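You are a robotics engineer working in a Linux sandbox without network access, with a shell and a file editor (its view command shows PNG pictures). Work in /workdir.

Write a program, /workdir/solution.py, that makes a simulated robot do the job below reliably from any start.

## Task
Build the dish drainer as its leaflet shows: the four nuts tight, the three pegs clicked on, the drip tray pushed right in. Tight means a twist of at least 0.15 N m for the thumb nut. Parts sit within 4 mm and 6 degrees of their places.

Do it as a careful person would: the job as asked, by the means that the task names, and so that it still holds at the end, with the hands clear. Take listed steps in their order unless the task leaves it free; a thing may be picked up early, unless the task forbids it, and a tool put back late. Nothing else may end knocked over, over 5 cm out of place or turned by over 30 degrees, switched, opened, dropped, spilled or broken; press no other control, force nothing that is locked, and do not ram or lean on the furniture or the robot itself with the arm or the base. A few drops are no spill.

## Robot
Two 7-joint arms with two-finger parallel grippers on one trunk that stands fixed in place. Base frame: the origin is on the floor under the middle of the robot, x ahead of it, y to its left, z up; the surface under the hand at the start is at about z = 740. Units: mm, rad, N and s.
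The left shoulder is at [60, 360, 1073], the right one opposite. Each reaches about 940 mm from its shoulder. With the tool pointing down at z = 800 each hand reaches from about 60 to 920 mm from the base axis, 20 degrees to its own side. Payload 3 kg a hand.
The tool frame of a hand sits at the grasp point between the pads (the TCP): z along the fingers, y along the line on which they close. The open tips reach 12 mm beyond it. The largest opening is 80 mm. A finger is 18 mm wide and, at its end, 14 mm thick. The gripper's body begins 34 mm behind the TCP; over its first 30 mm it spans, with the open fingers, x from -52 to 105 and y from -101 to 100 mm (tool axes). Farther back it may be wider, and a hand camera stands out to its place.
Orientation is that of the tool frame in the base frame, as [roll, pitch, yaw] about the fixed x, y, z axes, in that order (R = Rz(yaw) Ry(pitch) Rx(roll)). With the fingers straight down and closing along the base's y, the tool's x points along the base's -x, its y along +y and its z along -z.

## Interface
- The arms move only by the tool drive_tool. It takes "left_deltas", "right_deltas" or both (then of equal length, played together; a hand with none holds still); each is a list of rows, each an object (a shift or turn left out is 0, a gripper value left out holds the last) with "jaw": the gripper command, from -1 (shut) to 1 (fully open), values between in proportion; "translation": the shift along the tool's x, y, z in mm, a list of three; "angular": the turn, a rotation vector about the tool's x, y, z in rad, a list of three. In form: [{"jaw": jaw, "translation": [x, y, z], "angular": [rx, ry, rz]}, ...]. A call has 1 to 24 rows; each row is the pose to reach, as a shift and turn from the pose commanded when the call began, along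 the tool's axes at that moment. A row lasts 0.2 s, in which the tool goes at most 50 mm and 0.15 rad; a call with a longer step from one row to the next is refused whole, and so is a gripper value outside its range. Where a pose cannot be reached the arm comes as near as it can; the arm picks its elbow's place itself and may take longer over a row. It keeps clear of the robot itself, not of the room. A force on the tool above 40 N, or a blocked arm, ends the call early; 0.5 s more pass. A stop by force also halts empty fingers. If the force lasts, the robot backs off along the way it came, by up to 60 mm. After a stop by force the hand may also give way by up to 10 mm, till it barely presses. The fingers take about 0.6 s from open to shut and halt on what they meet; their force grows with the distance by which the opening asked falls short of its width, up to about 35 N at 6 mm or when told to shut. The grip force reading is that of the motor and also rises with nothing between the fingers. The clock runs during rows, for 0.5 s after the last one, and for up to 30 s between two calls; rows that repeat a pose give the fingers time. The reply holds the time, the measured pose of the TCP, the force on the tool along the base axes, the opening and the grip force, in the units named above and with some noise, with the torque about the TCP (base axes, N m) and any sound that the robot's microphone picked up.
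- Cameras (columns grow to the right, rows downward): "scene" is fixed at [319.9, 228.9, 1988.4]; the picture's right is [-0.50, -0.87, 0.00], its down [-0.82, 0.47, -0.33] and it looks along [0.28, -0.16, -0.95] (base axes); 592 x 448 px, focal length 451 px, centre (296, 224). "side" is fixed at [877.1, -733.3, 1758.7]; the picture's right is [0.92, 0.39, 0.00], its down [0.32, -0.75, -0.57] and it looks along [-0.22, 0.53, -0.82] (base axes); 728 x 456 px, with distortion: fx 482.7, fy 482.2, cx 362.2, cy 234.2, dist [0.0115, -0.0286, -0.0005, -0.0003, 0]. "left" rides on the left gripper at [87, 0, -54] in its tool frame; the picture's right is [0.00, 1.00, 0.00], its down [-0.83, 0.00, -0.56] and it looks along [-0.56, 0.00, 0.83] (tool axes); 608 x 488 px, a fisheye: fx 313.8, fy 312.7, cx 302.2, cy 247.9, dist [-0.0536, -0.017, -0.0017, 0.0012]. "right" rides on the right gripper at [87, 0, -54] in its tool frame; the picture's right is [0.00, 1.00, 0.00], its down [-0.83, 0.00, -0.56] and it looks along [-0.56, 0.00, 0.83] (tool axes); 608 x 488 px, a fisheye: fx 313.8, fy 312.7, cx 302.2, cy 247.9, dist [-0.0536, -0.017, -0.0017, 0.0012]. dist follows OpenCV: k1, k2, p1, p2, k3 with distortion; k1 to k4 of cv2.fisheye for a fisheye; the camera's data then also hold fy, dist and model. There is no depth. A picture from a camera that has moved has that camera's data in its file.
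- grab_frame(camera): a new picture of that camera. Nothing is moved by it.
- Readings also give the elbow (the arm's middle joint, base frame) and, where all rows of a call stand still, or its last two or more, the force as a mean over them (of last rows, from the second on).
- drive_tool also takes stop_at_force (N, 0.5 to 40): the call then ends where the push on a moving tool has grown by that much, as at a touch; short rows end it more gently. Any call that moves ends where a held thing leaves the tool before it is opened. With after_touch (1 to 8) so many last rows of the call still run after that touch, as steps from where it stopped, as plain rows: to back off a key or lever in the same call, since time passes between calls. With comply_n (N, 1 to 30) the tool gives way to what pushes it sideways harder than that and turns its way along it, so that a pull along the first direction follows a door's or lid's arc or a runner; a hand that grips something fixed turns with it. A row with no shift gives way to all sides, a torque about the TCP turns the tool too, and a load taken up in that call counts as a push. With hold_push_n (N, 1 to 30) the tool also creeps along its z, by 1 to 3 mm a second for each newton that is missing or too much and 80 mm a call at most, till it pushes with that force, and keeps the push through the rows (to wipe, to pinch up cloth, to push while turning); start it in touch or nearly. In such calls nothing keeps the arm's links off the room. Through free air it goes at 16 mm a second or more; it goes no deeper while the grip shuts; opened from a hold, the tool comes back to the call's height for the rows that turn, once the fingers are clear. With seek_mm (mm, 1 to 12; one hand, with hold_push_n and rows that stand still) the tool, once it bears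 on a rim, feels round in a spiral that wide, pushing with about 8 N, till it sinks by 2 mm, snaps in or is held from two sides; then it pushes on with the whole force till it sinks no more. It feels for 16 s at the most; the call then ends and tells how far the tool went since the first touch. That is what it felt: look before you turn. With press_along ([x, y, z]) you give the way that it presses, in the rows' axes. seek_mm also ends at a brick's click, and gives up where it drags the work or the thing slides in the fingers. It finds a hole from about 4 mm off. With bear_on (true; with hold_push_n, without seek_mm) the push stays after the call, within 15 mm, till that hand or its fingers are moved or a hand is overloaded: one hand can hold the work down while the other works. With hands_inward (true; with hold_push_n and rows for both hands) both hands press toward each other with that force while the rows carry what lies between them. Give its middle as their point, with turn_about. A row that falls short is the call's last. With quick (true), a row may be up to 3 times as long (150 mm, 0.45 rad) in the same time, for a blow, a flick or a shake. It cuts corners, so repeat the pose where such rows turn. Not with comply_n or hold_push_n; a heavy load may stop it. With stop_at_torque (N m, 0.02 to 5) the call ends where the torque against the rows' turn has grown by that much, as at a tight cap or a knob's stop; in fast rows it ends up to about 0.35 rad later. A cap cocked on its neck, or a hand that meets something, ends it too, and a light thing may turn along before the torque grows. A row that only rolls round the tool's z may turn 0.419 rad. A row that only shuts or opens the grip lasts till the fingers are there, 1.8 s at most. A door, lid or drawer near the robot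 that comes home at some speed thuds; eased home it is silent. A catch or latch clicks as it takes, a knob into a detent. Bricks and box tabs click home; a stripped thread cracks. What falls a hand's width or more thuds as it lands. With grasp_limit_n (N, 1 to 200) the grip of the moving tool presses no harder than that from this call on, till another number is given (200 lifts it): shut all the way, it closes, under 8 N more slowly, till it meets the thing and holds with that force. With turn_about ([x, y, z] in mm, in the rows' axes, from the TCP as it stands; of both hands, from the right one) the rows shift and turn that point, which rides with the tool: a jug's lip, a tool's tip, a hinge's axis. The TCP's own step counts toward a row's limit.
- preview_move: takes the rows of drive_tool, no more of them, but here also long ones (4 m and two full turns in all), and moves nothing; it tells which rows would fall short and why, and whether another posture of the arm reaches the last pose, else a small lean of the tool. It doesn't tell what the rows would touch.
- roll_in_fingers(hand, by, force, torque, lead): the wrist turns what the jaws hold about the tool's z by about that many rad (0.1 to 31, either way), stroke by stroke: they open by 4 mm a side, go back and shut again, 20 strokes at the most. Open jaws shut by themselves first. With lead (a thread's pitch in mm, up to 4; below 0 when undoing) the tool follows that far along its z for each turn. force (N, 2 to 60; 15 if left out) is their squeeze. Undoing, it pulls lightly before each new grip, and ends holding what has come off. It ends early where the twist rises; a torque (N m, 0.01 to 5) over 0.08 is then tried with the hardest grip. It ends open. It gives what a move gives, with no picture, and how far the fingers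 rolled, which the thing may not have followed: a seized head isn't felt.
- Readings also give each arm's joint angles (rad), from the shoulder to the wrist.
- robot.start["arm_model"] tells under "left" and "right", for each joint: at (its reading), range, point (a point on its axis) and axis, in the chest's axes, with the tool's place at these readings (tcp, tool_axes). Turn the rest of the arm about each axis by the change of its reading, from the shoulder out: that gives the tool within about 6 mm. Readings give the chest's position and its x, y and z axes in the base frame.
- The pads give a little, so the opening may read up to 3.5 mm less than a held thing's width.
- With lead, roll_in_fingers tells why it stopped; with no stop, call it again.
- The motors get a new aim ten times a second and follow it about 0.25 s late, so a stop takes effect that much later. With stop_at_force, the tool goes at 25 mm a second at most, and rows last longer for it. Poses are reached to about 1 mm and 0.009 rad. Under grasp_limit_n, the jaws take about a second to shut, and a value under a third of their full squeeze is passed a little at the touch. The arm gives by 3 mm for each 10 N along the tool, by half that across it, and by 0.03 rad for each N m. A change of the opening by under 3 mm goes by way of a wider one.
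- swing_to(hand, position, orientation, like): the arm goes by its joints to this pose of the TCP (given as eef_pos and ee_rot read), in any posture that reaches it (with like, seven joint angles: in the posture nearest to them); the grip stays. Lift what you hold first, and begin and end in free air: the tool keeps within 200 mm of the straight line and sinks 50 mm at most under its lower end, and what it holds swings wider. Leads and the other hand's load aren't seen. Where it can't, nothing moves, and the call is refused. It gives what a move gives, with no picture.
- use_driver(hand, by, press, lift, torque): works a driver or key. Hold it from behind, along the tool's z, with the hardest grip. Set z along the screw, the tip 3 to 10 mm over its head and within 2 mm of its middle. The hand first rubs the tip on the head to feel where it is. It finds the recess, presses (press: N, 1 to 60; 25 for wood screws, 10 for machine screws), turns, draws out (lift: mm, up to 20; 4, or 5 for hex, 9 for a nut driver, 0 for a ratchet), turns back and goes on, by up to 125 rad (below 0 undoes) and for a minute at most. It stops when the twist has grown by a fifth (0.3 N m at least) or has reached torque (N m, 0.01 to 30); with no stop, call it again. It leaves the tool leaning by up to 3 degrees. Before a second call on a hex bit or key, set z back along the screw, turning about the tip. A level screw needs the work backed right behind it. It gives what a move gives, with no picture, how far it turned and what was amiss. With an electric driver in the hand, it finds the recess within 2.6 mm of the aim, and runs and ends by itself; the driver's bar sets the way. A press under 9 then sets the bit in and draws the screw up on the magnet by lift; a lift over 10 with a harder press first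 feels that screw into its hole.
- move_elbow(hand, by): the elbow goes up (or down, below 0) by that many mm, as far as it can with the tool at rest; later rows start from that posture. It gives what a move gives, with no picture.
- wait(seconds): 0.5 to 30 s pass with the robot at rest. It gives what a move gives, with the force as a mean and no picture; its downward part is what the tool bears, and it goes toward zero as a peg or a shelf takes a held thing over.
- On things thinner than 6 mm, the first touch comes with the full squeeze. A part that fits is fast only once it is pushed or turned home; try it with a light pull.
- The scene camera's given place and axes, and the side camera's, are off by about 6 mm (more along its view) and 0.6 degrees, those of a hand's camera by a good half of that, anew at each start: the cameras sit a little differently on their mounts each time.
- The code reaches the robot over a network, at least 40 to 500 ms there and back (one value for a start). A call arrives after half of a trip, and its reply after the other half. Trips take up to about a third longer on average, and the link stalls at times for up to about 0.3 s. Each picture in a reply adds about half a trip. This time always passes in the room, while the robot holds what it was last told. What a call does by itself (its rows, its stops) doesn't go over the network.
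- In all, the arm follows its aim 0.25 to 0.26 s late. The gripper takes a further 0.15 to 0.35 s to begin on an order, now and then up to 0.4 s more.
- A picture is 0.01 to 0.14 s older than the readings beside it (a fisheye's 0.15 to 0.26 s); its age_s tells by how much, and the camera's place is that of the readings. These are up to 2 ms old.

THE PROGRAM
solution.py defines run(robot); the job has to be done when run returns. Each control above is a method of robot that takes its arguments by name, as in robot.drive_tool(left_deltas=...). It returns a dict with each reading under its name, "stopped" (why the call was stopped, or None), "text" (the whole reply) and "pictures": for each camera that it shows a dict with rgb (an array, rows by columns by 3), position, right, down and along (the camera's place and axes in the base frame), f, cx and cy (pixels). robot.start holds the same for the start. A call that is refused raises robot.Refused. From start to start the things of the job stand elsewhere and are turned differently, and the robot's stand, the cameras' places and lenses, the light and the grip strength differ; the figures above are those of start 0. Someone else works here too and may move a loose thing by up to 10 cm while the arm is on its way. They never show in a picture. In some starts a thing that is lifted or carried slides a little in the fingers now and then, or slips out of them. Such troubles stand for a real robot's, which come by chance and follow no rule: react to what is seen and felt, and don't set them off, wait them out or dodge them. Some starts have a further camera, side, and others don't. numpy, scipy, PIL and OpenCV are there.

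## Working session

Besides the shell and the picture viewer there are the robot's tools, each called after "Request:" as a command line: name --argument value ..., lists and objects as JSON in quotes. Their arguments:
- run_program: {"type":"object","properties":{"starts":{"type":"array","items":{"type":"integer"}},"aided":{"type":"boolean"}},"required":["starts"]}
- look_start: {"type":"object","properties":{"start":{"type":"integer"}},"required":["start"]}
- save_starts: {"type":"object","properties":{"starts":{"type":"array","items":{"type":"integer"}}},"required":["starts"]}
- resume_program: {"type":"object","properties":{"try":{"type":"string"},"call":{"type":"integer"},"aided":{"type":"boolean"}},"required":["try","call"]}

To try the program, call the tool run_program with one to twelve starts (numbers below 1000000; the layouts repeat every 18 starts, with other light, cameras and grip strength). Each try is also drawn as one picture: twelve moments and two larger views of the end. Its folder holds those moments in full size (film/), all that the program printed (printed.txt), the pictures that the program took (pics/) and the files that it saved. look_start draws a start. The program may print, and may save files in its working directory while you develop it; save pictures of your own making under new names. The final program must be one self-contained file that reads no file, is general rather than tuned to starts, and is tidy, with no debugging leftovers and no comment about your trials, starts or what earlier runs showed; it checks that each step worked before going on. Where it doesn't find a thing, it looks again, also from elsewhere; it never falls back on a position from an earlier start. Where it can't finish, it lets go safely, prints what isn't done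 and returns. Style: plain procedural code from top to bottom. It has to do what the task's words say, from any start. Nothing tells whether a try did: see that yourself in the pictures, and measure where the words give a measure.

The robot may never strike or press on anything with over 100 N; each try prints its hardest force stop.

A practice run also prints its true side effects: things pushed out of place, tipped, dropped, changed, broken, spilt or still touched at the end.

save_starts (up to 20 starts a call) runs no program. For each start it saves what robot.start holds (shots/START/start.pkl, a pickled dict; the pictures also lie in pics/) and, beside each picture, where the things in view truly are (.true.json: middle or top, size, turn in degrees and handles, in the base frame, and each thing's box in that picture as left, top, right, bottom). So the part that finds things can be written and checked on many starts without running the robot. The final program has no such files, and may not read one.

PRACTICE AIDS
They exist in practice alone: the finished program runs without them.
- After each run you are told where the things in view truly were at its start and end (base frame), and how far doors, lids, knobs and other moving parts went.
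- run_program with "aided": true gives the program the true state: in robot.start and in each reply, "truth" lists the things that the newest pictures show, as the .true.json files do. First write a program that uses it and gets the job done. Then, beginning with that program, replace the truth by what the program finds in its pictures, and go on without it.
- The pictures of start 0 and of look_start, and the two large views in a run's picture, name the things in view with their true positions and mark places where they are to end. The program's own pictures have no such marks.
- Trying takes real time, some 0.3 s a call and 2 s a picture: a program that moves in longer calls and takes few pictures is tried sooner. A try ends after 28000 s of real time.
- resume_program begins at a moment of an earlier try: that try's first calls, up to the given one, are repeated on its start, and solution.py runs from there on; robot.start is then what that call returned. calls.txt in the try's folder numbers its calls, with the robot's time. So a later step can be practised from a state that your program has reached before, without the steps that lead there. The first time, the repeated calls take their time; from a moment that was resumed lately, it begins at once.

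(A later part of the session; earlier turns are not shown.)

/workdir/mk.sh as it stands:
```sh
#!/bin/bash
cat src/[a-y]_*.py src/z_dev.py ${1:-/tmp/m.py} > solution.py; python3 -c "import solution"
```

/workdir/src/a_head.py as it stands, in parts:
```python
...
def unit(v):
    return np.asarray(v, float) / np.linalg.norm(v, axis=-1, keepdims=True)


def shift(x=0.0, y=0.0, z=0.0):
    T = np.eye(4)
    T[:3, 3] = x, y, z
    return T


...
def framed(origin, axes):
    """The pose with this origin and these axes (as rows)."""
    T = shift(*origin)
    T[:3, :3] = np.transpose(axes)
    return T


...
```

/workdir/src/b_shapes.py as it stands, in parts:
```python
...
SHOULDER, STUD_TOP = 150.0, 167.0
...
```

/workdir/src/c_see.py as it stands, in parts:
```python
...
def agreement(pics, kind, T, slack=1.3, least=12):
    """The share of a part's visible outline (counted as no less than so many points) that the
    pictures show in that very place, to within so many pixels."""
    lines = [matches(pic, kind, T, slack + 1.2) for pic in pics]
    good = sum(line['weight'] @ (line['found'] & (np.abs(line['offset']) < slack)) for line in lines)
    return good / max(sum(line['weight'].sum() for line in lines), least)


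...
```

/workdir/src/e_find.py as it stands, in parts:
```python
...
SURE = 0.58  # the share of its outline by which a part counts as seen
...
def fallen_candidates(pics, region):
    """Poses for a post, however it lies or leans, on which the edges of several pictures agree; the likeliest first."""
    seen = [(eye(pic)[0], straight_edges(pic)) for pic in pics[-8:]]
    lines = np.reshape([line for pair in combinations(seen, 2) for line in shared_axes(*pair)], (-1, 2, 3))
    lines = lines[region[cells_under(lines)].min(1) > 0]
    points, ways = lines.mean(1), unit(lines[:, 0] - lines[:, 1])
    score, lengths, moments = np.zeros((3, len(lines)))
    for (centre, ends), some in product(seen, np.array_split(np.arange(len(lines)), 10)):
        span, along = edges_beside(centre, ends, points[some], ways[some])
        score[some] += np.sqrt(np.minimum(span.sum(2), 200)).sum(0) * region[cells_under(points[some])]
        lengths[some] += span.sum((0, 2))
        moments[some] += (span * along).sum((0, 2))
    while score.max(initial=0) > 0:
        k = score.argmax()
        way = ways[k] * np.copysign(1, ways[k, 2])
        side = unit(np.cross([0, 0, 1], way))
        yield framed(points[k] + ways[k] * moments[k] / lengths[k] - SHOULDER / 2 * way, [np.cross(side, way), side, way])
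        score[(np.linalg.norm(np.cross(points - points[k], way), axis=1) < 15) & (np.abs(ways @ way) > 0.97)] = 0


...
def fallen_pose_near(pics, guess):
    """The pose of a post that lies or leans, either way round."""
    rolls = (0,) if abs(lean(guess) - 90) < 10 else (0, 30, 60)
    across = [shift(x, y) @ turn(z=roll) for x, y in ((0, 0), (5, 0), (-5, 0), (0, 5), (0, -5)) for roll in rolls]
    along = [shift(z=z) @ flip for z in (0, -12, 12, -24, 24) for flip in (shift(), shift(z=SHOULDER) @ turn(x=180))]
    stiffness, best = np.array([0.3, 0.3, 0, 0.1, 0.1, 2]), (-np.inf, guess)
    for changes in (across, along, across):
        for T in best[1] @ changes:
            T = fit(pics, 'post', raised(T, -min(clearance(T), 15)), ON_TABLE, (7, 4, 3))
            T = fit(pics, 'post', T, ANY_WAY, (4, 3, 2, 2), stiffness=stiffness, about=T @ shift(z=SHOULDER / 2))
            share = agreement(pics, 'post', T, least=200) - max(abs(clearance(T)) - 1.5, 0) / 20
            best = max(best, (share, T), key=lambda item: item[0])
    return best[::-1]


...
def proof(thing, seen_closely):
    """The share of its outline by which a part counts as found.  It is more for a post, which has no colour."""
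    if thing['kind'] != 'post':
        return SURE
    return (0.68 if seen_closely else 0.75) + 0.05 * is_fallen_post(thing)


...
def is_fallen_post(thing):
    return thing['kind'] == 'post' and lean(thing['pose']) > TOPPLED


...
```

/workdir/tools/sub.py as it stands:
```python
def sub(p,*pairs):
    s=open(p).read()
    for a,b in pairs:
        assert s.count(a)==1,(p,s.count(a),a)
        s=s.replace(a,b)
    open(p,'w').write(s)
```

```bash
cd /workdir; cat /tmp/det6.py; cat tools/cases.py; cat src/c_see.py
```

```text
from det4 import *
def one(c):
    out=[]
    for n in (3,5,7):
        pics=enter(*c,n); t=unknown_truth(pics)
        if not t or c[0]<'029': return
        if len(pics)<n-1: break
        for T in islice(fallen_candidates(pics,whole_table()),5):
            th={'kind':'post','pose':T}; near=unhidden(showing(pics,middle(th)),th)
            if len(near)<2 or lean(T)<20: continue
            T,s=fallen_pose_near(near,T); d=np.linalg.norm(apply(T,[0,0,83.5])-t['centre'])
            if s>0.58 or d<8: out.append((d,s,max(agreement(near,'post',T@shift(z=z),least=200) for z in (-80,80)),max(agreement(near,'post',T@shift(z=z),least=200) for z in (-160,160)),c))
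    return out
if __name__=='__main__':
    import multiprocessing as mp
    R=[r for o in mp.Pool(2).map(one,cases(),1) if o for r in o]
    pickle.dump(R,open('/tmp/R.pkl','wb'))
    t=np.array([r[:4] for r in R if r[0]<20]); print(np.percentile(t[:,1:],[0,5,25,50,75,95,100],axis=0)); print(np.percentile(t[:,2]/t[:,1],[0,5,25,50,75,95,100]))
    for r in R:
        if r[0]>40: print(np.round(r[:4],2),round(r[2]/r[1],2),r[4][0])
import os; os.environ['OMP_NUM_THREADS']='1'; os.environ['OPENBLAS_NUM_THREADS']='1'
import sys,re; sys.path.insert(0,'/workdir/tools')
from dev import *
cv2.setNumThreads(1)
def cases(kind='post',pat='0[23]*'):
    """(run, first call, last call) of each first search for a lost part"""
    out=[]
    for d in sorted(glob.glob('/workdir/runs/'+pat)):
        if not os.path.exists(d+'/dev.log') or not glob.glob(d+'/state_*') or not glob.glob(d+'/shot_*'): continue
        L=[l for l in open(d+'/dev.log') if re.match(r' *[\d.]+ #\d+',l)]; prev=-9
        for i,l in enumerate(L):
            if 'FIND AGAIN '+kind in l:
                if 'nowhere' not in ''.join(L[i-3:i]):
                    num=lambda l:int(re.search(r'#(\d+)',l).group(1))
                    end=[num(m) for m in L[i+1:] if ' found ' in m or 'nowhere' in m]
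                    out.append((os.path.basename(d),num(l),end[0] if end else 9999))
    return out
def enter(run,a,b,count=3):
    restore(run,a); N=shots(run,a,b)[:count]; pics=[shot(run,n) for n in N]
    S['floors']=floors(); return pics
def unknown_truth(pics,kind='post'):
    K=[apply(t['pose'],MIDDLE[kind]) for t in known() if t['kind']==kind]
    for p in pics:
        for t in p['truth']:
            if KIND.get(t['name'])==kind and all(np.linalg.norm(k-t['centre'])>12 for k in K): return t
if __name__=='__main__':
    for c in cases():
        pics=enter(*c); t=unknown_truth(pics)
        print(c,len(shots(*c)),t and (t['centre'],t['tilt']))

# ---------------------------------------------------------------- cameras

def eye(pic):
    """Where the camera is, and its axes as rows, with the correction found for its mount."""
    fix = S['mount'][pic['hand']]
    return pic['position'] + fix[:3] @ pic['axes'], cv2.Rodrigues(-fix[3:])[0] @ pic['axes']


def lens(pic, q):
    """The pixels of points given in the camera's axes."""
    r = np.hypot(q[..., 0], q[..., 1]) + 1e-9
    theta = np.minimum(np.arctan2(r, q[..., 2]), 1.45)
    scale = theta * np.polyval([*pic['dist'][::-1], 1], theta * theta) / r
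    return np.stack([q[..., 0] * scale * pic['f'] + pic['cx'], q[..., 1] * scale * pic['fy'] + pic['cy']], -1)


def project(pic, points):
    centre, axes = eye(pic)
    return lens(pic, (points - centre) @ axes.T)


def sample(image, pixels):
    flat = np.asarray(pixels, np.float32).reshape(-1, 2)
    grid = np.vstack([flat, np.zeros((1000 - len(flat) % 1000, 2), np.float32)]).reshape(-1, 1000, 2)
    values = cv2.remap(image, grid, None, cv2.INTER_LINEAR)
    return values.reshape(-1, *image.shape[2:])[:len(flat)].reshape(pixels.shape[:-1] + image.shape[2:])


def outline(pic, pieces, T, gap=3.0):
    """Points along the silhouette of each piece (in the part's axes), their pixels and outward
    normals, the piece that each belongs to, and the mask of all pieces."""
    own = np.vstack(pieces)
    rays = apply(T, own) - eye(pic)[0]
    rays /= np.linalg.norm(rays, axis=1)[:, None]
    starts = np.cumsum([0] + [len(piece) for piece in pieces])
    ahead = np.add.reduceat(rays, starts[:-1])
    ahead /= np.linalg.norm(ahead, axis=1)[:, None]
    across = np.cross(ahead, [0.6, 0.8, 0.001])
    across /= np.linalg.norm(across, axis=1)[:, None]
    owner = np.repeat(np.arange(len(pieces)), np.diff(starts))
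    depth = np.maximum((rays * ahead[owner]).sum(1), 0.02)
    flat = np.stack([(rays * axis[owner]).sum(1) / depth for axis in (across, np.cross(ahead, across))], 1)
    flat = (flat * 1000).astype(np.float32)
    hulls = [cv2.convexHull(flat[a:b], returnPoints=False)[:, 0] + a for a, b in zip(starts, starts[1:])]
    first = np.concatenate(hulls)
    second = np.concatenate([np.append(hull[1:], hull[0]) for hull in hulls])
    length = np.linalg.norm(rays[first] - rays[second], axis=1) * pic['f']
    count = np.maximum(1, np.round(length / gap)).astype(int)
    edge = np.repeat(np.arange(len(first)), count)
    nth = np.arange(len(edge)) - np.repeat(np.cumsum(count) - count, count)
    step = ((own[second] - own[first]) / count[:, None])[edge]
    points = own[first[edge]] + (nth[:, None] + 0.5) * step
    pixels, corners = project(pic, apply(T, points)), project(pic, apply(T, points - step / 2))
    along = (pixels - corners) / (np.linalg.norm(pixels - corners, axis=1)[:, None] + 1e-12)
    piece = owner[first[edge]]
    mask = np.zeros(pic['rgb'].shape[:2], np.uint8)
    for polygon in np.split(np.round(corners * 16).astype(np.int32), np.flatnonzero(np.diff(piece)) + 1):
        cv2.fillPoly(mask, [polygon], 255, cv2.LINE_8, 4)
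    return {'point': points, 'pixel': pixels, 'normal': np.stack([along[:, 1], -along[:, 0]], 1),
            'piece': piece, 'step': step, 'weight': (length / count / gap)[edge]}, mask


def finger_pieces(width):
    pieces = []
    for s in (-1, 1):
        y = width / 2
        pieces += [block(-9, 9, s * y, s * (y + 15), -7, 12.5),
                   np.vstack([block(-9, 9, s * (y + 8), s * (y + 15), -7, -6),
                              block(-11, 11, s * (y + 12), s * (y + 27), -36, -21)])]
    return pieces


def camera_pose(pic):
    u, _, vt = np.linalg.svd(np.array([pic['right'], pic['down'], pic['along']], float))
    return framed(pic['position'], u @ vt)


def picture(hand):
    return prepared(hand, S['robot'].grab_frame(camera=hand)['pictures'][hand], opening(hand))


def prepared(hand, pic, width):
    """A hand camera's picture with the tool's pose and the part of it that shows the room."""
    pic = dict(pic, hand=hand, axes=camera_pose(pic)[:3, :3].T, tool=camera_pose(pic) @ inv(S['camera'][hand]), cue={})
    free = np.zeros(pic['rgb'].shape[:2], np.uint8)
    cv2.circle(free, (round(pic['cx']), round(pic['cy'])), round(0.98 * pic['f']), 255, -1)
    free[outline(pic, finger_pieces(width) + [block(-20, 20, -102, 102, -45, -33)], pic['tool'], 8)[1] > 0] = 0
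    free[round(pic['cy'] + 0.66 * pic['f']):] = 0
    margin = 2 if S['calibrated'] else 16
    pic['free'] = cv2.erode(free, np.ones((2 * margin + 1,) * 2, np.uint8), borderValue=0)
    return pic


def cue(pic, name):
    """An image of how much a picture shows of one colour.  The last one asked for is kept."""
    if name not in pic['cue']:
        smooth = cv2.GaussianBlur(pic['rgb'].astype(np.float32), (0, 0), 0.6)
        red, green, blue = cv2.split(smooth)
        light, hue = np.maximum(np.maximum(red, green), blue), np.log((blue + 5) / (red + 5))
        level = max(np.percentile(light[60:-110, 100:-100], 80), 30)
        cues = {'dark': 1 - light / level, 'teal': ((green + blue) / 2 - red) / level, 'blue': hue, 'tan': -hue,
                'slate': np.dstack([hue, 0.2 * light / level]), 'any': smooth / level}
        pic['cue'].clear()
        pic['cue'][name] = cues[name]
    return pic['cue'][name]


def without(pic, things):
    """A picture without the places where these things are."""
    hidden = np.zeros_like(pic['free'])
    for thing in things:
        if shows(pic, points_of([thing])).any():
            hidden |= outline(pic, SHAPES[thing['kind']], thing['pose'], 8)[1]
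    return dict(pic, free=pic['free'] & ~cv2.dilate(hidden, np.ones((5, 5), np.uint8)))


def unhidden(pics, subject):
    """The pictures without the places where another thing stands in front of this one."""
    result = []
    for pic in pics:
        things = [dict(thing, pose=pic['tool'] @ inv(thing['grip'])) if thing is S['load'] else thing
                  for thing in others(subject) if not thing.get('lost')]
        distances = cdist([middle(thing) for thing in things + [subject]], [eye(pic)[0]])[:, 0]
        result.append(without(pic, [thing for thing, far in zip(things, distances) if far < distances[-1]]))
    return result


def shows(pic, points):
    return sample(pic['free'], project(pic, points)) > 250


# ---------------------------------------------------------------- fitting a part's outline to pictures

COLOUR = {'frame': ('dark', 0.05), 'basket': ('dark', 0.05), 'nut': ('dark', 0.05), 'cup': ('teal', 0.03),
          'peg': ('teal', 0.03), 'tray': ('slate', 0.018), 'post': ('any', 0.035),
          'narrow board': ('tan', 0.04), 'wide board': ('tan', 0.04)}
ON_TABLE, LEVEL, ANY_WAY = (0, 1, 5), (0, 1, 2, 5), (0, 1, 2, 3, 4, 5)


def edges(image, pixels, normals, reach):
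    """How far along each normal the nearest strong fall of the image lies, and how steep it is."""
    offsets = np.arange(-reach - 1, reach + 1.01, 0.5)
    line = pixels[:, None] + offsets[None, :, None] * normals[:, None]
    side = (normals[:, ::-1] * [-1, 1])[:, None]
    profile = sum(sample(image, line + s * side) for s in (-1, 0, 1)) / 3
    fall = profile[:, :-2] - profile[:, 2:]
    if fall.ndim == 3:
        fall = np.linalg.norm(fall, axis=2)
    inner = fall[:, 1:-1]
    score = inner * (inner >= fall[:, :-2]) * (inner > fall[:, 2:]) * np.exp(-0.8 * (offsets[2:-2] / reach) ** 2)
    best, row = score.argmax(1), np.arange(len(pixels))
    a, b, c = fall[row, best], fall[row, best + 1], fall[row, best + 2]
    vertex = np.clip(0.25 * (a - c) / np.minimum(a - 2 * b + c, -1e-6), -0.25, 0.25)
    return offsets[best + 2] + vertex, b * (score.max(1) > 0)


def matches(pic, kind, T, reach, pieces=None):
    """The visible outline points of a part, with the edge that each finds in the picture."""
    line, mask = outline(pic, SHAPES[kind], T)
    clear = sample(pic['free'], line['pixel']) > 250
    for gap in (2.0, 3.5):
        clear &= sample(mask, line['pixel'] + gap * line['normal']) < 30
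    if kind == 'post':  # its ends tell more than its long sides, but its foot may be in a holder or a socket
        line['weight'] *= 1 + 2.5 * (np.abs(line['step'][:, 2]) < 1e-6)
        sleeve = S['table'] + (LEG_TOP - 3 if T[2, 3] > S['table'] + 20 else 45)
        clear &= (apply(T, line['point'])[:, 2] > sleeve) | (lean(T) > TOPPLED)
    if pieces is not None:
        clear &= np.isin(line['piece'], pieces)
    line = {key: value[clear] for key, value in line.items()}
    colour, least = COLOUR[kind]
    offset, steep = edges(cue(pic, colour), line['pixel'], line['normal'], reach) if clear.any() else np.zeros((2, 0))
    return dict(line, offset=offset, found=steep > least)


def agreement(pics, kind, T, slack=1.3, least=12):
    """The share of a part's visible outline (counted as no less than so many points) that the
    pictures show in that very place, to within so many pixels."""
    lines = [matches(pic, kind, T, slack + 1.2) for pic in pics]
    good = sum(line['weight'] @ (line['found'] & (np.abs(line['offset']) < slack)) for line in lines)
    return good / max(sum(line['weight'].sum() for line in lines), least)


def fit(pics, kind, T, free=ANY_WAY, reaches=(4, 2.5, 2), pieces=None, mounts=(), stiffness=0.0, about=None):
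    """Moves a part along and about the free axes (of the base, or of the pose named) until its outline
    lies on the pictures' edges.  The camera mounts of the hands named are corrected with it."""
    T = T.copy()
    size = 7 + 6 * len(mounts)
    active = list(free) + list(range(6, size))
    moved = np.zeros(size)
    for reach in reaches:
        pivot = shift(*apply(T, MIDDLE[kind])) if about is None else about
        rows, errors, weights = [], [], []
        for pic in pics:
            line = matches(pic, kind, T, reach, pieces)
            line = {key: value[line['found']] for key, value in line.items()}
            centre, axes = eye(pic)
            world = apply(T, line['point'])
            q = (world - centre) @ axes.T
            slope = np.stack([((lens(pic, q + 0.01 * e) - line['pixel']) * line['normal']).sum(1) * 100
                              for e in np.eye(3)], 1)
            row = np.zeros((len(q), size))
            row[:, :3], row[:, 6] = slope @ axes @ pivot[:3, :3], 1
            row[:, 3:6] = np.cross(apply(inv(pivot), world), row[:, :3])
            if pic['hand'] in mounts:
                k = 7 + 6 * mounts.index(pic['hand'])
                row[:, k:k + 3], row[:, k + 3:k + 6] = -slope, -np.cross(q, slope)
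            rows.append(row[:, active])
            errors.append(line['offset'])
            weights.append(line['weight'])
        J, error, weight = np.vstack(rows), np.concatenate(errors), np.concatenate(weights)
        if len(error) < 10:
            break
        damping = np.array([0.01] * 3 + [10] * 3 + [5] + ([0.1] * 3 + [2e4] * 3) * len(mounts))[active]
        spring = np.append(stiffness * np.repeat([1, 2500], 3), np.zeros(size - 6))[active]
        x = np.zeros(len(active))
        for scale in reach * np.array([1, 0.6, 0.4, 0.3, 0.25, 0.25]):
            w = weight / (1 + ((error - J @ x) / scale) ** 2)
            x = np.linalg.solve(J.T @ (w[:, None] * J) + np.diag(damping + spring),
                                J.T @ (w * error) - spring * moved[active])
        step = np.zeros(size)
        step[active] = x
        moved += step
        T = pivot @ shift(*step[:3]) @ turn(*np.degrees(step[3:6])) @ inv(pivot) @ T
        for k, hand in enumerate(mounts):
            S['mount'][hand] = S['mount'][hand] + step[7 + 6 * k:13 + 6 * k]
    return T
```

```bash
cd /workdir; python3 - <<'E'
import sys; sys.path.insert(0,'tools')
from sub import sub
sub('src/e_find.py',
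('''        way = ways[k] * np.copysign(1, ways[k, 2])
        side = unit(np.cross([0, 0, 1], way))
        yield framed(points[k] + ways[k] * moments[k] / lengths[k] - SHOULDER / 2 * way, [np.cross(side, way), side, way])
''','''        way, centre = ways[k] * np.copysign(1, ways[k, 2]), points[k] + ways[k] * moments[k] / lengths[k]
        side = unit(np.cross([0, 0, 1], way))
        yield framed(centre - SHOULDER / 2 * way, [np.cross(side, way), side, way])
'''),
('''    """The pose of a post that lies or leans, either way round."""
''','''    """The pose of a post that lies or leans, either way round.  Edges that go on beyond its ends count against it."""
'''),
('''    return best[::-1]
''','''    beyond = max(agreement(pics, 'post', best[1] @ shift(z=z), least=200) for z in (-80, 80))
    return best[1], best[0] - (beyond - 0.42) / 2
'''),
('''    if thing['kind'] != 'post':
        return SURE
    return (0.68 if seen_closely else 0.75) + 0.05 * is_fallen_post(thing)
''','''    if thing['kind'] != 'post':
        return SURE
    return 0.68 if seen_closely else 0.75
'''))
E
./mk.sh /tmp/m0.py; awk 'length>120 {print FILENAME": "FNR}' src/[a-y]_*.py; time python3 /tmp/det4.py
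```

```text
rt37 278 0 1s [] ( 0.4   0.8 L   0 r33) | close 0.92( 0.3   1.1 L   0 r43)
rt40 285 0 1s [] ( 0.8  -0.6 L   0 r13) | close 0.87( 1.1  -0.4 L   0 r42)
rt51 392 7 1s [] (403.6 -319.5 L  83 r 2) 
rt54 335 90 1s [] ( 0.5  -1.2 L  -0 r 1) 
rt57 282 90 2s [] ( 0.7  -3.4 L   0 r 0) | close 0.79( 1.8  -1.8 L  -1 r 0)
rt59 278 90 6s [23] ( 1.9  -2.5 L  -0 r 2) | close 0.68( 0.5  -0.8 L  -0 r 2)
rt64 349 90 1s [] ( 1.4  -1.2 L  -0 r 1) | close 0.81( 1.3  -0.1 L  -1 r 0)
rt60 300 90 5s [103] ( 1.2  -0.9 L   0 r 1) | close 0.93( 0.3  -0.8 L   0 r 1)
rt59 337 90 11s [4, 19] ( 1.0  -0.2 L   0 r 2) | close 0.75( 0.7   0.6 L   0 r 2)
2000 268 35 18s [211, 166, 44] ( 1.1  -0.3 L  -0 r29)  seat 1.2 holder 1.5 aside None
2001 283 90 1s [] ( 0.7   0.7 L   0 r 1) | close 0.85( 0.3  -0.2 L  -0 r 2)
2001 420 90 1s [] ( 2.1   0.6 L  -1 r 0) | close 0.90( 0.4   0.1 L  -0 r 4)
2002 300 94 1s [] ( 2.6 -17.0 L  -8 r 2) | close 0.87( 0.5  -0.8 L   0 r 4)
2002 446 90 1s [] ( 0.2  -0.8 L   0 r 0) | close 0.88( 0.4  -0.5 L  -0 r 2)
2002 512 87 1s [] ( 1.5  -0.3 L  -1 r 1) | close 0.80( 0.6  -0.5 L  -1 r 1)
2003 229 90 1s [] ( 0.9  -0.3 L  -0 r 1) 
2003 408 0 1s [] ( 0.3  -1.0 L   0 r 9) | close 0.90( 0.2  -1.0 L   0 r 2)
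2004 240 64 1s [] ( 0.6  -0.6 L   0 r 0)  seat None holder None aside 8.0
2005 244 90 1s [] ( 0.8   0.1 L  -0 r 1) | close 0.90( 0.4  -0.3 L  -0 r 1)
2005 325 90 1s [] ( 0.6  -0.1 L  -0 r 1) | close 0.86( 0.4  -0.2 L  -0 r 0)
2005 445 90 1s [] ( 0.3   0.2 L  -0 r 2) | close 0.85( 0.8  -0.6 L   0 r 3)
2005 487 90 1s [] ( 0.5  -2.3 L   2 r 1) | close 0.87( 0.4  -1.0 L  -0 r 1)
2005 528 0 1s [] ( 0.7  -0.4 L   0 r31) | close 0.99( 0.5  -0.4 L   0 r41)
2006 264 65 1s [] ( 1.0   0.1 L  -0 r 1)  seat None holder None aside 5.6
2008 331 0 1s [] ( 0.8  -0.7 L   0 r20) | close 0.91( 1.0  -0.7 L   0 r 9)
2008 428 90 1s [] ( 1.5  -0.8 L   0 r 1) | close 0.75( 1.0  -0.1 L  -0 r 1)
2009 279 0 1s [] ( 0.3  -1.3 L   0 r38) | close 0.92( 0.4  -1.3 L   0 r12)
2000 485 35 NOT FOUND [691, 679, 523, 635] 626 from last
2007 275 36 1s [] ( 0.5   0.1 L   0 r 1)  seat 3.4 holder 2.5 aside 4.9
2009 369 93 1s [] ( 5.3   0.3 L  -3 r 1) | close 0.65( 0.9  -4.7 L  -6 r 1)
2009 488 90 1s [] ( 2.1  -0.5 L   2 r 2) | close 0.68( 3.2  -1.3 L   2 r 2)
2010 196 0 1s [] ( 0.3  -1.1 L   0 r 9) | close 0.87( 0.3  -1.1 L   0 r 3)
2011 272 0 1s [] ( 0.3  -0.7 L   0 r15) | close 0.91( 0.4  -0.7 L   0 r14)
2010 257 93 2s [] ( 0.7  -0.9 L   1 r 0) 
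2011 322 90 1s [] ( 0.9   0.3 L  -0 r 1) | close 0.78( 0.5  -0.4 L  -0 r 0)
2011 391 90 4s [8] ( 2.4  -0.8 L   2 r 1) | close 0.82( 2.2  -0.4 L   1 r 6)
real	1m4.581s
user	2m3.380s
sys	0m0.320s
```

```bash
cd /workdir; cp -r src src_v8; for d in runs/0[23]*; do if [ -f $d/printed.txt ]; then n=$(grep -c "Setback" $d/printed.txt); if [ "$n" -gt 0 ] && ! grep -q TEST $d/printed.txt; then echo "$d: $(grep Setback $d/printed.txt | cut -c10-70 | sort | uniq -c | tr '\n' ';' | cut -c1-330)"; fi; fi; done
```

```text
runs/022_start12:       1 the left hand did not get to its place (stopped in row 5 (lef;      2 the tray does not go right in.;      2 the tray is not seen in the frame.;
runs/022_start3:       1 the tray does not go in between the legs.;      1 the tray is no longer where it was seen.;      3 the tray is not seen in the frame.;
runs/023_start1:       1 a frame is nowhere to be seen.;      1 the tray does not go in between the legs.;      3 the tray does not go right in.;
runs/023_start12:       2 the left hand did not get to its place (None).;      1 the left hand did not get to its place (stopped in row 5 (lef;      1 the left hand did not get to its place (stopped in row 6 (lef;      1 the left hand did not get to its place (stopped in row 7 (lef;
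runs/023_start3:       1 the post does not go into its place.;      5 the post is out of reach.;
runs/023_start8:       4 a move was refused: row 1 steps farther than a row can; nothi;      1 the left hand did not get to its place (None).;
runs/026_start1:       1 the left hand did not get to its place.;      1 the tray is no longer where it was seen.;
runs/026_start12:       5 the left hand did not get to its place.;      1 the tray is no longer where it was seen.;
runs/026_start3:       6 the left hand did not get to its place.;      3 the tray does not lie before the frame.;
runs/026_start6:       1 the fingers met something on their way to the nut.;      4 the left hand did not get to its place.;
runs/027_start23:       6 the left hand did not get to its place.;      1 the nut is no longer where it was seen.;      1 the post is no longer where it was seen.;
runs/027_start27:       4 a nut is nowhere to be seen.;      1 the left hand did not get to its place.;      1 the nut has not stayed on its stud.;      1 the nut is not seen well enough.;
runs/027_start34:       6 the frame slipped out of the fingers.;
runs/027_start46:       6 the left hand did not get to its place.;
runs/028_start24:       5 a post is nowhere to be seen.;      1 the post slipped out of the fingers.;
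runs/028_start26:       1 the nut is no longer where it was seen.;
runs/028_start29:       1 the left hand did not get to its place.;
runs/028_start32:       1 the cup is no longer where it was seen.;
runs/028_start35:       1 a post is nowhere to be seen.;      1 the tray does not lie before the frame.;
runs/028_start46:       6 the peg cannot be moved to a free place.;
runs/029_start39:       1 the tray slipped out of the fingers.;
runs/029_start41:       5 the nut does not get tight.;      1 there is no free way for the right hand.;
runs/029_start44:       1 the tray is not right in.;
runs/029_start51:       3 a post is nowhere to be seen.;      1 the post does not sit in its place.;      1 the post slipped out of the fingers.;      2 there is no free way for the right hand.;
runs/033_start1003:       1 the nut does not get tight.;
runs/033_start1004:       1 the nut slipped out of the fingers.;
runs/033_start1005:       1 the nut does not go into its place.;
runs/033_start1007:       1 the fingers met something on their way to the cup.;
runs/033_start1008:       1 the tray does not go in between the runners.;
runs/033_start1009:       1 the basket is no longer where it was seen.;
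runs/033_start1011:       1 the cup slipped out of the fingers.;      6 the post is out of reach.;      1 the post slipped out of the fingers.;
runs/034_start2000:       4 a post is nowhere to be seen.;      1 the fingers did not get the post.;      1 the post slipped out of the fingers.;
runs/034_start2001:       5 the post is out of reach.;      2 the post slipped out of the fingers.;
runs/034_start2002:       5 the post is out of reach.;      2 the post slipped out of the fingers.;
runs/034_start2003:       1 a post is nowhere to be seen.;      1 the nut slipped out of the fingers.;      1 the peg slipped out of the fingers.;      2 the post slipped out of the fingers.;
runs/034_start2004:       5 a post is nowhere to be seen.;      1 the post slipped out of the fingers.;
runs/034_start2005:       1 the basket slipped out of the fingers.;      1 the nut is no longer where it was seen.;      1 the nut slipped out of the fingers.;      1 the peg slipped out of the fingers.;      3 the post is out of reach.;      3 the post slipped out of the fingers.;      1 there is no free way for the left hand.;      1 there is no 
runs/034_start2006:       5 a post is nowhere to be seen.;      1 the post slipped out of the fingers.;
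runs/034_start2007:       5 a post is nowhere to be seen.;      1 the post slipped out of the fingers.;
runs/034_start2008:       3 the left hand did not get to its place.;      5 the post is out of reach.;      2 the post slipped out of the fingers.;
runs/034_start2009:       1 the basket slipped out of the fingers.;      1 the nut slipped out of the fingers.;      1 the peg slipped out of the fingers.;      1 the post is no longer where it was seen.;      2 the post slipped out of the fingers.;
runs/034_start2010:       2 the post slipped out of the fingers.;
runs/034_start2011:       1 the nut slipped out of the fingers.;      1 the peg slipped out of the fingers.;      2 the post slipped out of the fingers.;
```

```bash
cd /workdir; cat src/d_move.py; sed -n 1,101p src/b_shapes.py
```

```text
# ---------------------------------------------------------------- moving the hands

CAMERA = np.array([86.5, 0.0, -53.7])
GAZE = np.array([-0.562, 0.0, 0.827])
OPEN_GROUND = np.array([540.0, 280.0])  # where, on its own side, a hand can turn any way


def tool(hand, reading=None):
    reading = reading or S['reading']
    T = shift(*reading[hand + '_eef_pos'])
    T[:3, :3] = Rotation.from_euler('xyz', reading[hand + '_ee_rot']).as_matrix()
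    return T


def force(hand):
    return np.array(S['reading'].get(hand + '_mean force') or S['reading'][hand + '_wrist_force'])


def opening(hand):
    return S['reading'][hand + '_gripper_width']


def others(*excepted):
    return [thing for thing in S['things'] if not any(thing is other for other in excepted)]


def aim(hand):
    """The pose last commanded, unless the arm has ended up elsewhere."""
    return S['aim'][hand] if coincide(S['aim'][hand], tool(hand), 1.8, 0.8) else tool(hand)


def call(name, **arguments):
    """Runs one of the robot's controls and keeps track of what the hands hold.  Tells why it stopped, or None."""
    try:
        S['reading'] = getattr(S['robot'], name)(**arguments)
    except S['robot'].Refused as refusal:
        raise Trouble('a move was refused: %s' % refusal)
    stopped, load = S['reading']['stopped'], S['load']
    if load:
        load['pose'] = tool(S['hand']) @ inv(load['grip'])
        if opening(S['hand']) < load['style']['narrow'] / 3:
            S['load'] = None
            load.update(lost=True, pose=raised(load['pose'], S['table'] - points_of([load])[:, 2].min()))
            load.pop('seat', None)
            raise Trouble('the %s slipped out of the fingers' % load['kind'])
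    return stopped


def drive(hand, poses, width=None, **options):
    """One call of drive_tool through these poses.  Tells why it stopped, or None."""
    start = aim(hand)
    rows, last = [], np.zeros(3)
    for T in poses:
        angular = rotvec(inv(start) @ T)
        if angular @ last < 0 and np.linalg.norm(last) > 2:
            angular -= 2 * np.pi * unit(angular)
        rows.append({'translation': spot(inv(start) @ T).tolist(), 'angular': angular.tolist()})
        last = angular
    if width is not None:
        rows = [dict(row, jaw=float(np.clip(width / 40 - 1, -1, 1))) for row in rows]
    stopped = call('drive_tool', **{hand + '_deltas': rows}, **options)
    S['aim'][hand] = tool(hand) if stopped or 'hold_push_n' in options else poses[-1]
    return stopped


def move(hand, goal, stride=45.0, swing=8.0, rest=0, **options):
    """Goes in a straight line to the goal, and rests there for so many rows.  Tells why it stopped, or None."""
    poses = resampled([aim(hand), goal], stride, swing, True) + [goal] * rest
    for k in range(0, len(poses), 24):
        stopped = drive(hand, poses[k:k + 24], **options)
        if stopped:
            return stopped
    return None


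def route(hand, goal):
    """Tool poses that lead round by the joints to the goal, well over everything in between; or None."""
    start, load = aim(hand), S['load']
    q = np.array([S['reading'][hand + '_joint angles'], postures(hand, [goal])[0][0]])
    count = int(max(apart(start, goal)[0] / 25, np.abs(q[1] - q[0]).max() / 0.12)) + 4
    share = np.linspace(0, 1, count + 1)
    poses = forward(hand, q[0] + np.outer(share, q[1] - q[0]))[0]
    poses = [between(start @ inv(poses[0]) @ T, goal @ inv(poses[-1]) @ T, s) for T, s in zip(poses, share)]
    home = shoulder(hand)[:2]
    radius = np.interp(share, [0, 1], [np.linalg.norm(spot(T)[:2] - home) for T in (start, goal)])
    track = np.array([home + r * unit(spot(T)[:2] - home) for T, r in zip(poses, radius)])
    aside, arch = unit((track[-1] - track[0] + 1e-6)[::-1] * [1, -1]), np.abs(np.sin(np.pi * share)) ** 0.7
    detours = [(far * aside, 1) for far in (0, 70, -70, 140, -140)]
    detours.append((OPEN_GROUND * [1, SIDE[hand]] - track.mean(0), arch))
    height = np.interp(share, [0, 1], np.minimum([start[2, 3], goal[2, 3]], CEILING))
    scene = max(opening(hand), 40), others(load), load
    _, end_gaps, end_out = trial(hand, [start, goal], *scene)
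    hang = max(12, start[2, 3] - points_of([load])[:, 2].min()) if load else 12
    safe = max(S['table'] + 135 + hang, S['lowest']) if apart(start, goal)[0] > 60 else 0
    best = (np.inf, None)
    for top in sorted(np.arange(height.min(), CEILING + 1, 25), key=lambda z: (z < safe, abs(z - safe))):
        for detour, rise in detours:
            points = np.column_stack([track + np.outer(arch, detour), height + rise * np.maximum(top - height, 0)])
            path = resampled([start] + [placed(T, point) for T, point in zip(poses, points)] + [goal], 15, 8)
            play, gap, out = trial(hand, path, *scene)
            away = np.array([[np.hypot(*(spot(T) - spot(end))[:2]) + apart(T, end)[1] for end in (start, goal)]
                             for T in path])
            wanted = np.minimum((end_gaps - 2 + np.maximum(away - 10, 0) / 3).min(1), 23)
            strain = 300 * max(0.03 - play[2:-2].min(initial=1), 0)
            fault = max((wanted - gap).max(), 0) + strain + max(out.max() - end_out.max() - 5, 0) / 5
            if fault == 0:
                return path
            if (gap > np.minimum(wanted - 3, 5)).all() and strain < 20 and out.max() < end_out.max() + 25:
                best = min(best, (fault, path), key=lambda item: item[0])
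    return best[1]


def resampled(path, stride, swing, gentle=False):
    """A path as even steps of at most this shift and turn; if gentle, with shorter ones at its ends."""
    length = np.cumsum([0] + [max(np.divide(apart(a, b), (stride, swing))) + 1e-6 for a, b in zip(path, path[1:])])
    count = int(length[-1]) + 1
    speed = np.array([0.25, 0.6] + [1.0] * (count - 1) + [0.6, 0.25]) if gentle and count > 1 else np.ones(count)
    where = np.interp(np.cumsum(speed) / speed.sum() * length[-1], length, np.arange(len(path)))
    index = np.minimum(where.astype(int), len(path) - 2)
    return [between(path[k], path[k + 1], at - k) for k, at in zip(index, where)]


def travel(hand, goal, width=None):
    """Brings the hand, with what it holds, through free air to the goal; the other one makes room first."""
    if S['hand'] != hand:
        park()
        S['hand'] = hand
    pace = (25, 4.5) if S['load'] and S['load']['kind'] in ('frame', 'basket', 'tray') else (45, 8)
    path = route(hand, goal)
    if not path:
        raise Trouble('there is no free way for the %s hand' % hand)
    poses = resampled([aim(hand)] + path, *pace, True) + [goal]
    for leg in np.array_split(poses, (len(poses) + 15) // 16):
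        if not drive(hand, leg, width) and not coincide(tool(hand), leg[-1], 1.8, 0.8):
            call('wait', seconds=0.5)
        raise_elbow(hand)
        if not coincide(tool(hand), leg[-1], 8, 4):
            raise Trouble('the %s hand did not get to its place' % hand)


def raise_elbow(hand):
    """Brings back an elbow that has swung out sideways, or an upper arm that has wound itself round."""
    q, now = postures(hand, [tool(hand)])[0], np.array(S['reading'][hand + '_joint angles'])
    if abs(q[0, 0] - now[0]) > 1.5:
        _, gap, out = trial(hand, forward(hand, np.linspace(now, q[0], 12))[0], 80, others(S['load']), S['load'])
        if gap.min() > 25 and out.max() < 10:
            call('swing_to', hand=hand, position=S['reading'][hand + '_eef_pos'],
                 orientation=S['reading'][hand + '_ee_rot'], like=q[0].tolist())
    miss = forward(hand, q)[1][0, 3] - S['reading'][hand + '_elbow']
    if np.linalg.norm(miss) > 50:
        call('move_elbow', hand=hand, by=float(max(miss[2], 0) + 10))


def park():
    travel(S['hand'], placed(pointing(0), PARKED * [1, SIDE[S['hand']], 1]))


def settle(hand, goal, within, point=(0, 0, 0), tries=4):
    """Corrects the arm until this point of the tool is where the goal puts it, but not down into what it bears on."""
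    for attempt in range(tries):
        now = tool(hand)
        miss = apply(goal, point) - apply(now, point)
        if force(hand)[2] > 2.5:
            miss[2] = max(miss[2], 0)
        if apart(now, goal)[1] > 0.8 and attempt < 2:
            target = goal @ inv(now) @ aim(hand)
        elif np.linalg.norm(miss * [1, 1, 0.5]) > within:
            target = shift(*miss * (0.7 if np.linalg.norm(miss) < 1.5 else 1)) @ aim(hand)
        else:
            return
        move(hand, target, stride=10, swing=3, rest=2)


def grip(hand, width, **options):
    """Opens or shuts the fingers.  Tells why that was stopped, or None."""
    return drive(hand, [aim(hand)] * 3, width, **options)


def looking(target, distance, yaw, pitch):
    """The tool pose from which its camera has the target in the middle of the picture."""
    T = pointing(yaw, pitch)
    return placed(T, np.asarray(target, float) - apply(T, CAMERA + distance * GAZE))


def in_sight(camera, target, things):
    """Whether none of these things is near the line from the camera to the target."""
    points = points_of(things) - target
    along = np.clip(points @ unit(camera - target), 25, np.linalg.norm(camera - target))
    return np.linalg.norm(points - np.outer(along, unit(camera - target)), axis=1).min(initial=99) > 14


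def hand_for(point):
    """The hand that is to look at a point."""
    return S['hand'] if S['load'] or abs(point[1]) < 150 else 'left' if point[1] > 0 else 'right'


def views(target, distance, subject=None, pitches=(0, 0), hand=None, earlier=()):
    """Pictures of a point (after the earlier ones), each from a free place on another side of it."""
    hand, load, pics = hand or hand_for(target), S['load'], list(earlier)
    options = np.array([(distance * far, yaw, tilt) for far in (1, 1.35, 1.8) for yaw in range(0, 360, 20)
                        for tilt in (-25, -12, 0, 12, 25, 38)])
    poses = np.array([looking(target, *option) for option in options])
    q, play = postures(hand, poses)
    usable = np.flatnonzero((play > 0.1) & (poses[:, 2, 3] > S['lowest']) & (poses[:, 2, 3] < CEILING))
    base = 4 * np.maximum(0.3 - play, 0) + 4 * np.maximum(-0.3 - q[:, 1], 0) + 1.5 * options[:, 0] / distance
    _, gap, out = trial(hand, poses[usable], 80, others(load), load)
    blocked = [not in_sight(apply(T, CAMERA), target, others(load, subject)) for T in poses[usable]]
    base[usable] += out / 20 + 2.5 * np.array(blocked)
    usable = usable[(gap > 20) & (out < 12)]
    if not len(usable):
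        raise Trouble('the %s hand finds no place to look from' % hand)
    for pitch in pitches:
        cost = base + 0.2 * np.abs(q - S['reading'][hand + '_joint angles']).sum(1) + np.abs(options[:, 2] - pitch) / 25
        for pic in pics:
            cost += 3 * np.maximum(poses[:, :2, 1] @ pic['tool'][:2, 1], 0) ** 2
            cost += 50 * np.maximum(poses[:, :3, :3] @ GAZE @ pic['axes'][2] - 0.8, 0)
        ranked = poses[usable[cost[usable].argsort()]]
        travel(hand, next((T for T in ranked[:30:3] if route(hand, T)), ranked[0]), None if load else 80)
        pics.append(picture(hand))
    return pics

# ---------------------------------------------------------------- the parts, as lists of convex pieces
# The drainer's axes: x toward the cup holder, y from the front (tray handle, pegs) to the back.

def rod(a, b, radius, end_radius=None):
    a, b = np.array(a, float), np.array(b, float)
    sides = 8 if radius < 2.8 else 24
    w = unit(b - a)
    u = unit(np.cross(w, [0, 0, 1] if abs(w[2]) < 0.9 else [0, 1, 0]))
    angle = np.arange(sides)[:, None] * 2 * np.pi / sides
    ring = (np.cos(angle) * u + np.sin(angle) * np.cross(w, u)) * 2 / (1 + np.cos(np.pi / sides))
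    return np.vstack([a + radius * ring, b + (end_radius or radius) * ring])


def wire(points, radius):
    return [rod(a, b, radius) for a, b in zip(points, points[1:])]


def lathe(*profile):
    """The convex body through these (radius, height) pairs."""
    return np.vstack([rod((0, 0, z0), (0, 0, z1), r0, r1) for (r0, z0), (r1, z1) in zip(profile, profile[1:])])


def block(x0, x1, y0, y1, z0, z1):
    return np.array([[x, y, z] for x in (x0, x1) for y in (y0, y1) for z in (z0, z1)], float)


def rounded(half_x, half_y, z):
    """The points round a level rectangle with rounded corners."""
    return np.array([[sx * (half_x - 8 + 8 * np.cos(a)), sy * (half_y - 8 + 8 * np.sin(a)), z]
                     for sx in (-1, 1) for sy in (-1, 1) for a in np.linspace(0, np.pi / 2, 5)])


def wire_basket(rim):
    pieces = []
    for s in (-1, 1):
        pieces += [rod((-130, s * 85, rim), (130, s * 85, rim), 2.5), rod((s * 140, -75, rim), (s * 140, 75, rim), 2.5)]
        pieces += wire([(x, s * 40, rim - depth) for x, depth in ((-140, 0), (-118, 28), (118, 28), (140, 0))], 1.2)
    for x in np.linspace(-118, 118, 15):
        pieces += wire([(x, -85, rim), (x, -81.2, rim - 28), (x, -76, rim - 31), (x, 76, rim - 31),
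                        (x, 81.2, rim - 28), (x, 85, rim)], 1.2)
    return pieces


def frame_pieces():
    pieces = [rod((x, y, 0), (x, y, LEG_TOP), 12) for x, y in CORNERS] + wire_basket(FRAME_RIM)
    pieces += wire([(140, -47, FRAME_RIM), (206.5, -47, FRAME_RIM), (206.5, 47, FRAME_RIM), (140, 47, FRAME_RIM)], 2.25)
    for s in (-1, 1):
        hoop = (140, FRAME_RIM), (140, 14.5), (206.5, 14.5), (206.5, FRAME_RIM)
        pieces += wire([(x, s * 25, z) for x, z in hoop], 1.8)
        pieces.append(block(s * 122.5, s * 127, -75, 75, 4, 15))
    return pieces + [block(-130, 130, 86.4, 90.8, 4, 15)]


def basket_pieces():
    pieces = [rod((x, y, BASKET_RIM - 3), (x, y, BASKET_RIM + 3), 11.6) for x, y in CORNERS] + wire_basket(BASKET_RIM)
    for x, y in PINS:
        pieces += [block(x - 7.5, x + 7.5, -112.8, -84, 30.1, TAB_TOP), rod((x, y, TAB_TOP), (x, y, PIN_TOP), 3)]
    return pieces


CORNERS = [(-140, 85), (140, 85), (-140, -85), (140, -85)]
PINS = [(-75, -105.3), (0, -105.3), (75, -105.3)]
LEG_TOP, FRAME_RIM, SOCKET_FLOOR = 72.0, 66.2, 30.0
BASKET_RIM, TAB_TOP, PIN_TOP = 32.4, 34.2, 52.0
SHOULDER, STUD_TOP = 150.0, 167.0
TRAY_HANDLE = (0, -116.8, 14)  # a point on its front face

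SHAPES = {
    'frame': frame_pieces(),
    'basket': basket_pieces(),
    'tray': [np.vstack([rounded(121, 85, 15.3), rounded(121, 85, 2.4), rounded(119, 83, 0)]),
             np.vstack([block(-25, 25, -116.8, -111.5, 0, 22), block(-24, 24, -115.8, -112.5, 0, 23.5)]),
             block(-25, 25, -112, -80, 0, 3)],
    'cup': [np.vstack([rounded(28.1, 42, 99.5), rounded(26, 40, 3.5), rounded(20, 34, 0)])],
    'post': [block(-6, 6, -6, 6, 0, SHOULDER), lathe((2.9, SHOULDER), (2.9, STUD_TOP - 1.5), (1.9, STUD_TOP))],
    'peg': [lathe((10.7, 0), (10.7, 20), (6.7, 30.3)), lathe((6.7, 30.3), (6, 57), (3.4, 61.7))],
    'nut': [lathe((12.8, 0), (12.8, 15.2), (10, 18.8))],
    'holder': [lathe((12, 0), (12, 30))],
    'narrow board': [block(-130, 130, -230, 230, 0, BOARD)],
    'wide board': [block(-175, 175, -230, 230, 0, BOARD)],
}
MIDDLE = {kind: np.array([0, 0, np.vstack(pieces)[:, 2].max() / 2]) for kind, pieces in SHAPES.items()}
TOPPLED = 20  # degrees; a part that leans more than this no longer stands by itself
NUMBER = {'frame': 1, 'basket': 1, 'tray': 1, 'cup': 1, 'post': 4, 'peg': 3, 'nut': 4}
SYMMETRY = {'frame': 1, 'basket': 1, 'tray': 1, 'cup': 2, 'post': 4, 'peg': 24, 'nut': 24}

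# Where the parts belong: nuts and pegs in the basket's axes, the others in the frame's.
SEATS = {
    'tray': [shift()],
    'cup': [shift(173.3, 0, 16.5)],
    'post': [shift(x, y, SOCKET_FLOOR) for x, y in CORNERS],
    'basket': [shift(z=SOCKET_FLOOR + SHOULDER - BASKET_RIM + 2.5)],
    'nut': [shift(x, y, BASKET_RIM + 3.5) for x, y in CORNERS],
    'peg': [shift(x, y, TAB_TOP + 1) for x, y in PINS],
}
# How far above its seat a part first meets what guides it, above which height it may still bear on the rim of that,
# and how high it may stay once it is guided.
ENTRY = {'frame': 55, 'tray': 5, 'cup': 52, 'post': 42, 'basket': 17, 'nut': 11, 'peg': 17}
ON_RIM = {'cup': 44, 'post': 25, 'basket': np.inf, 'nut': 6.6, 'peg': 14}
GUIDED = {'cup': 20, 'post': 20, 'basket': 3, 'nut': 8.5, 'peg': 14}
```

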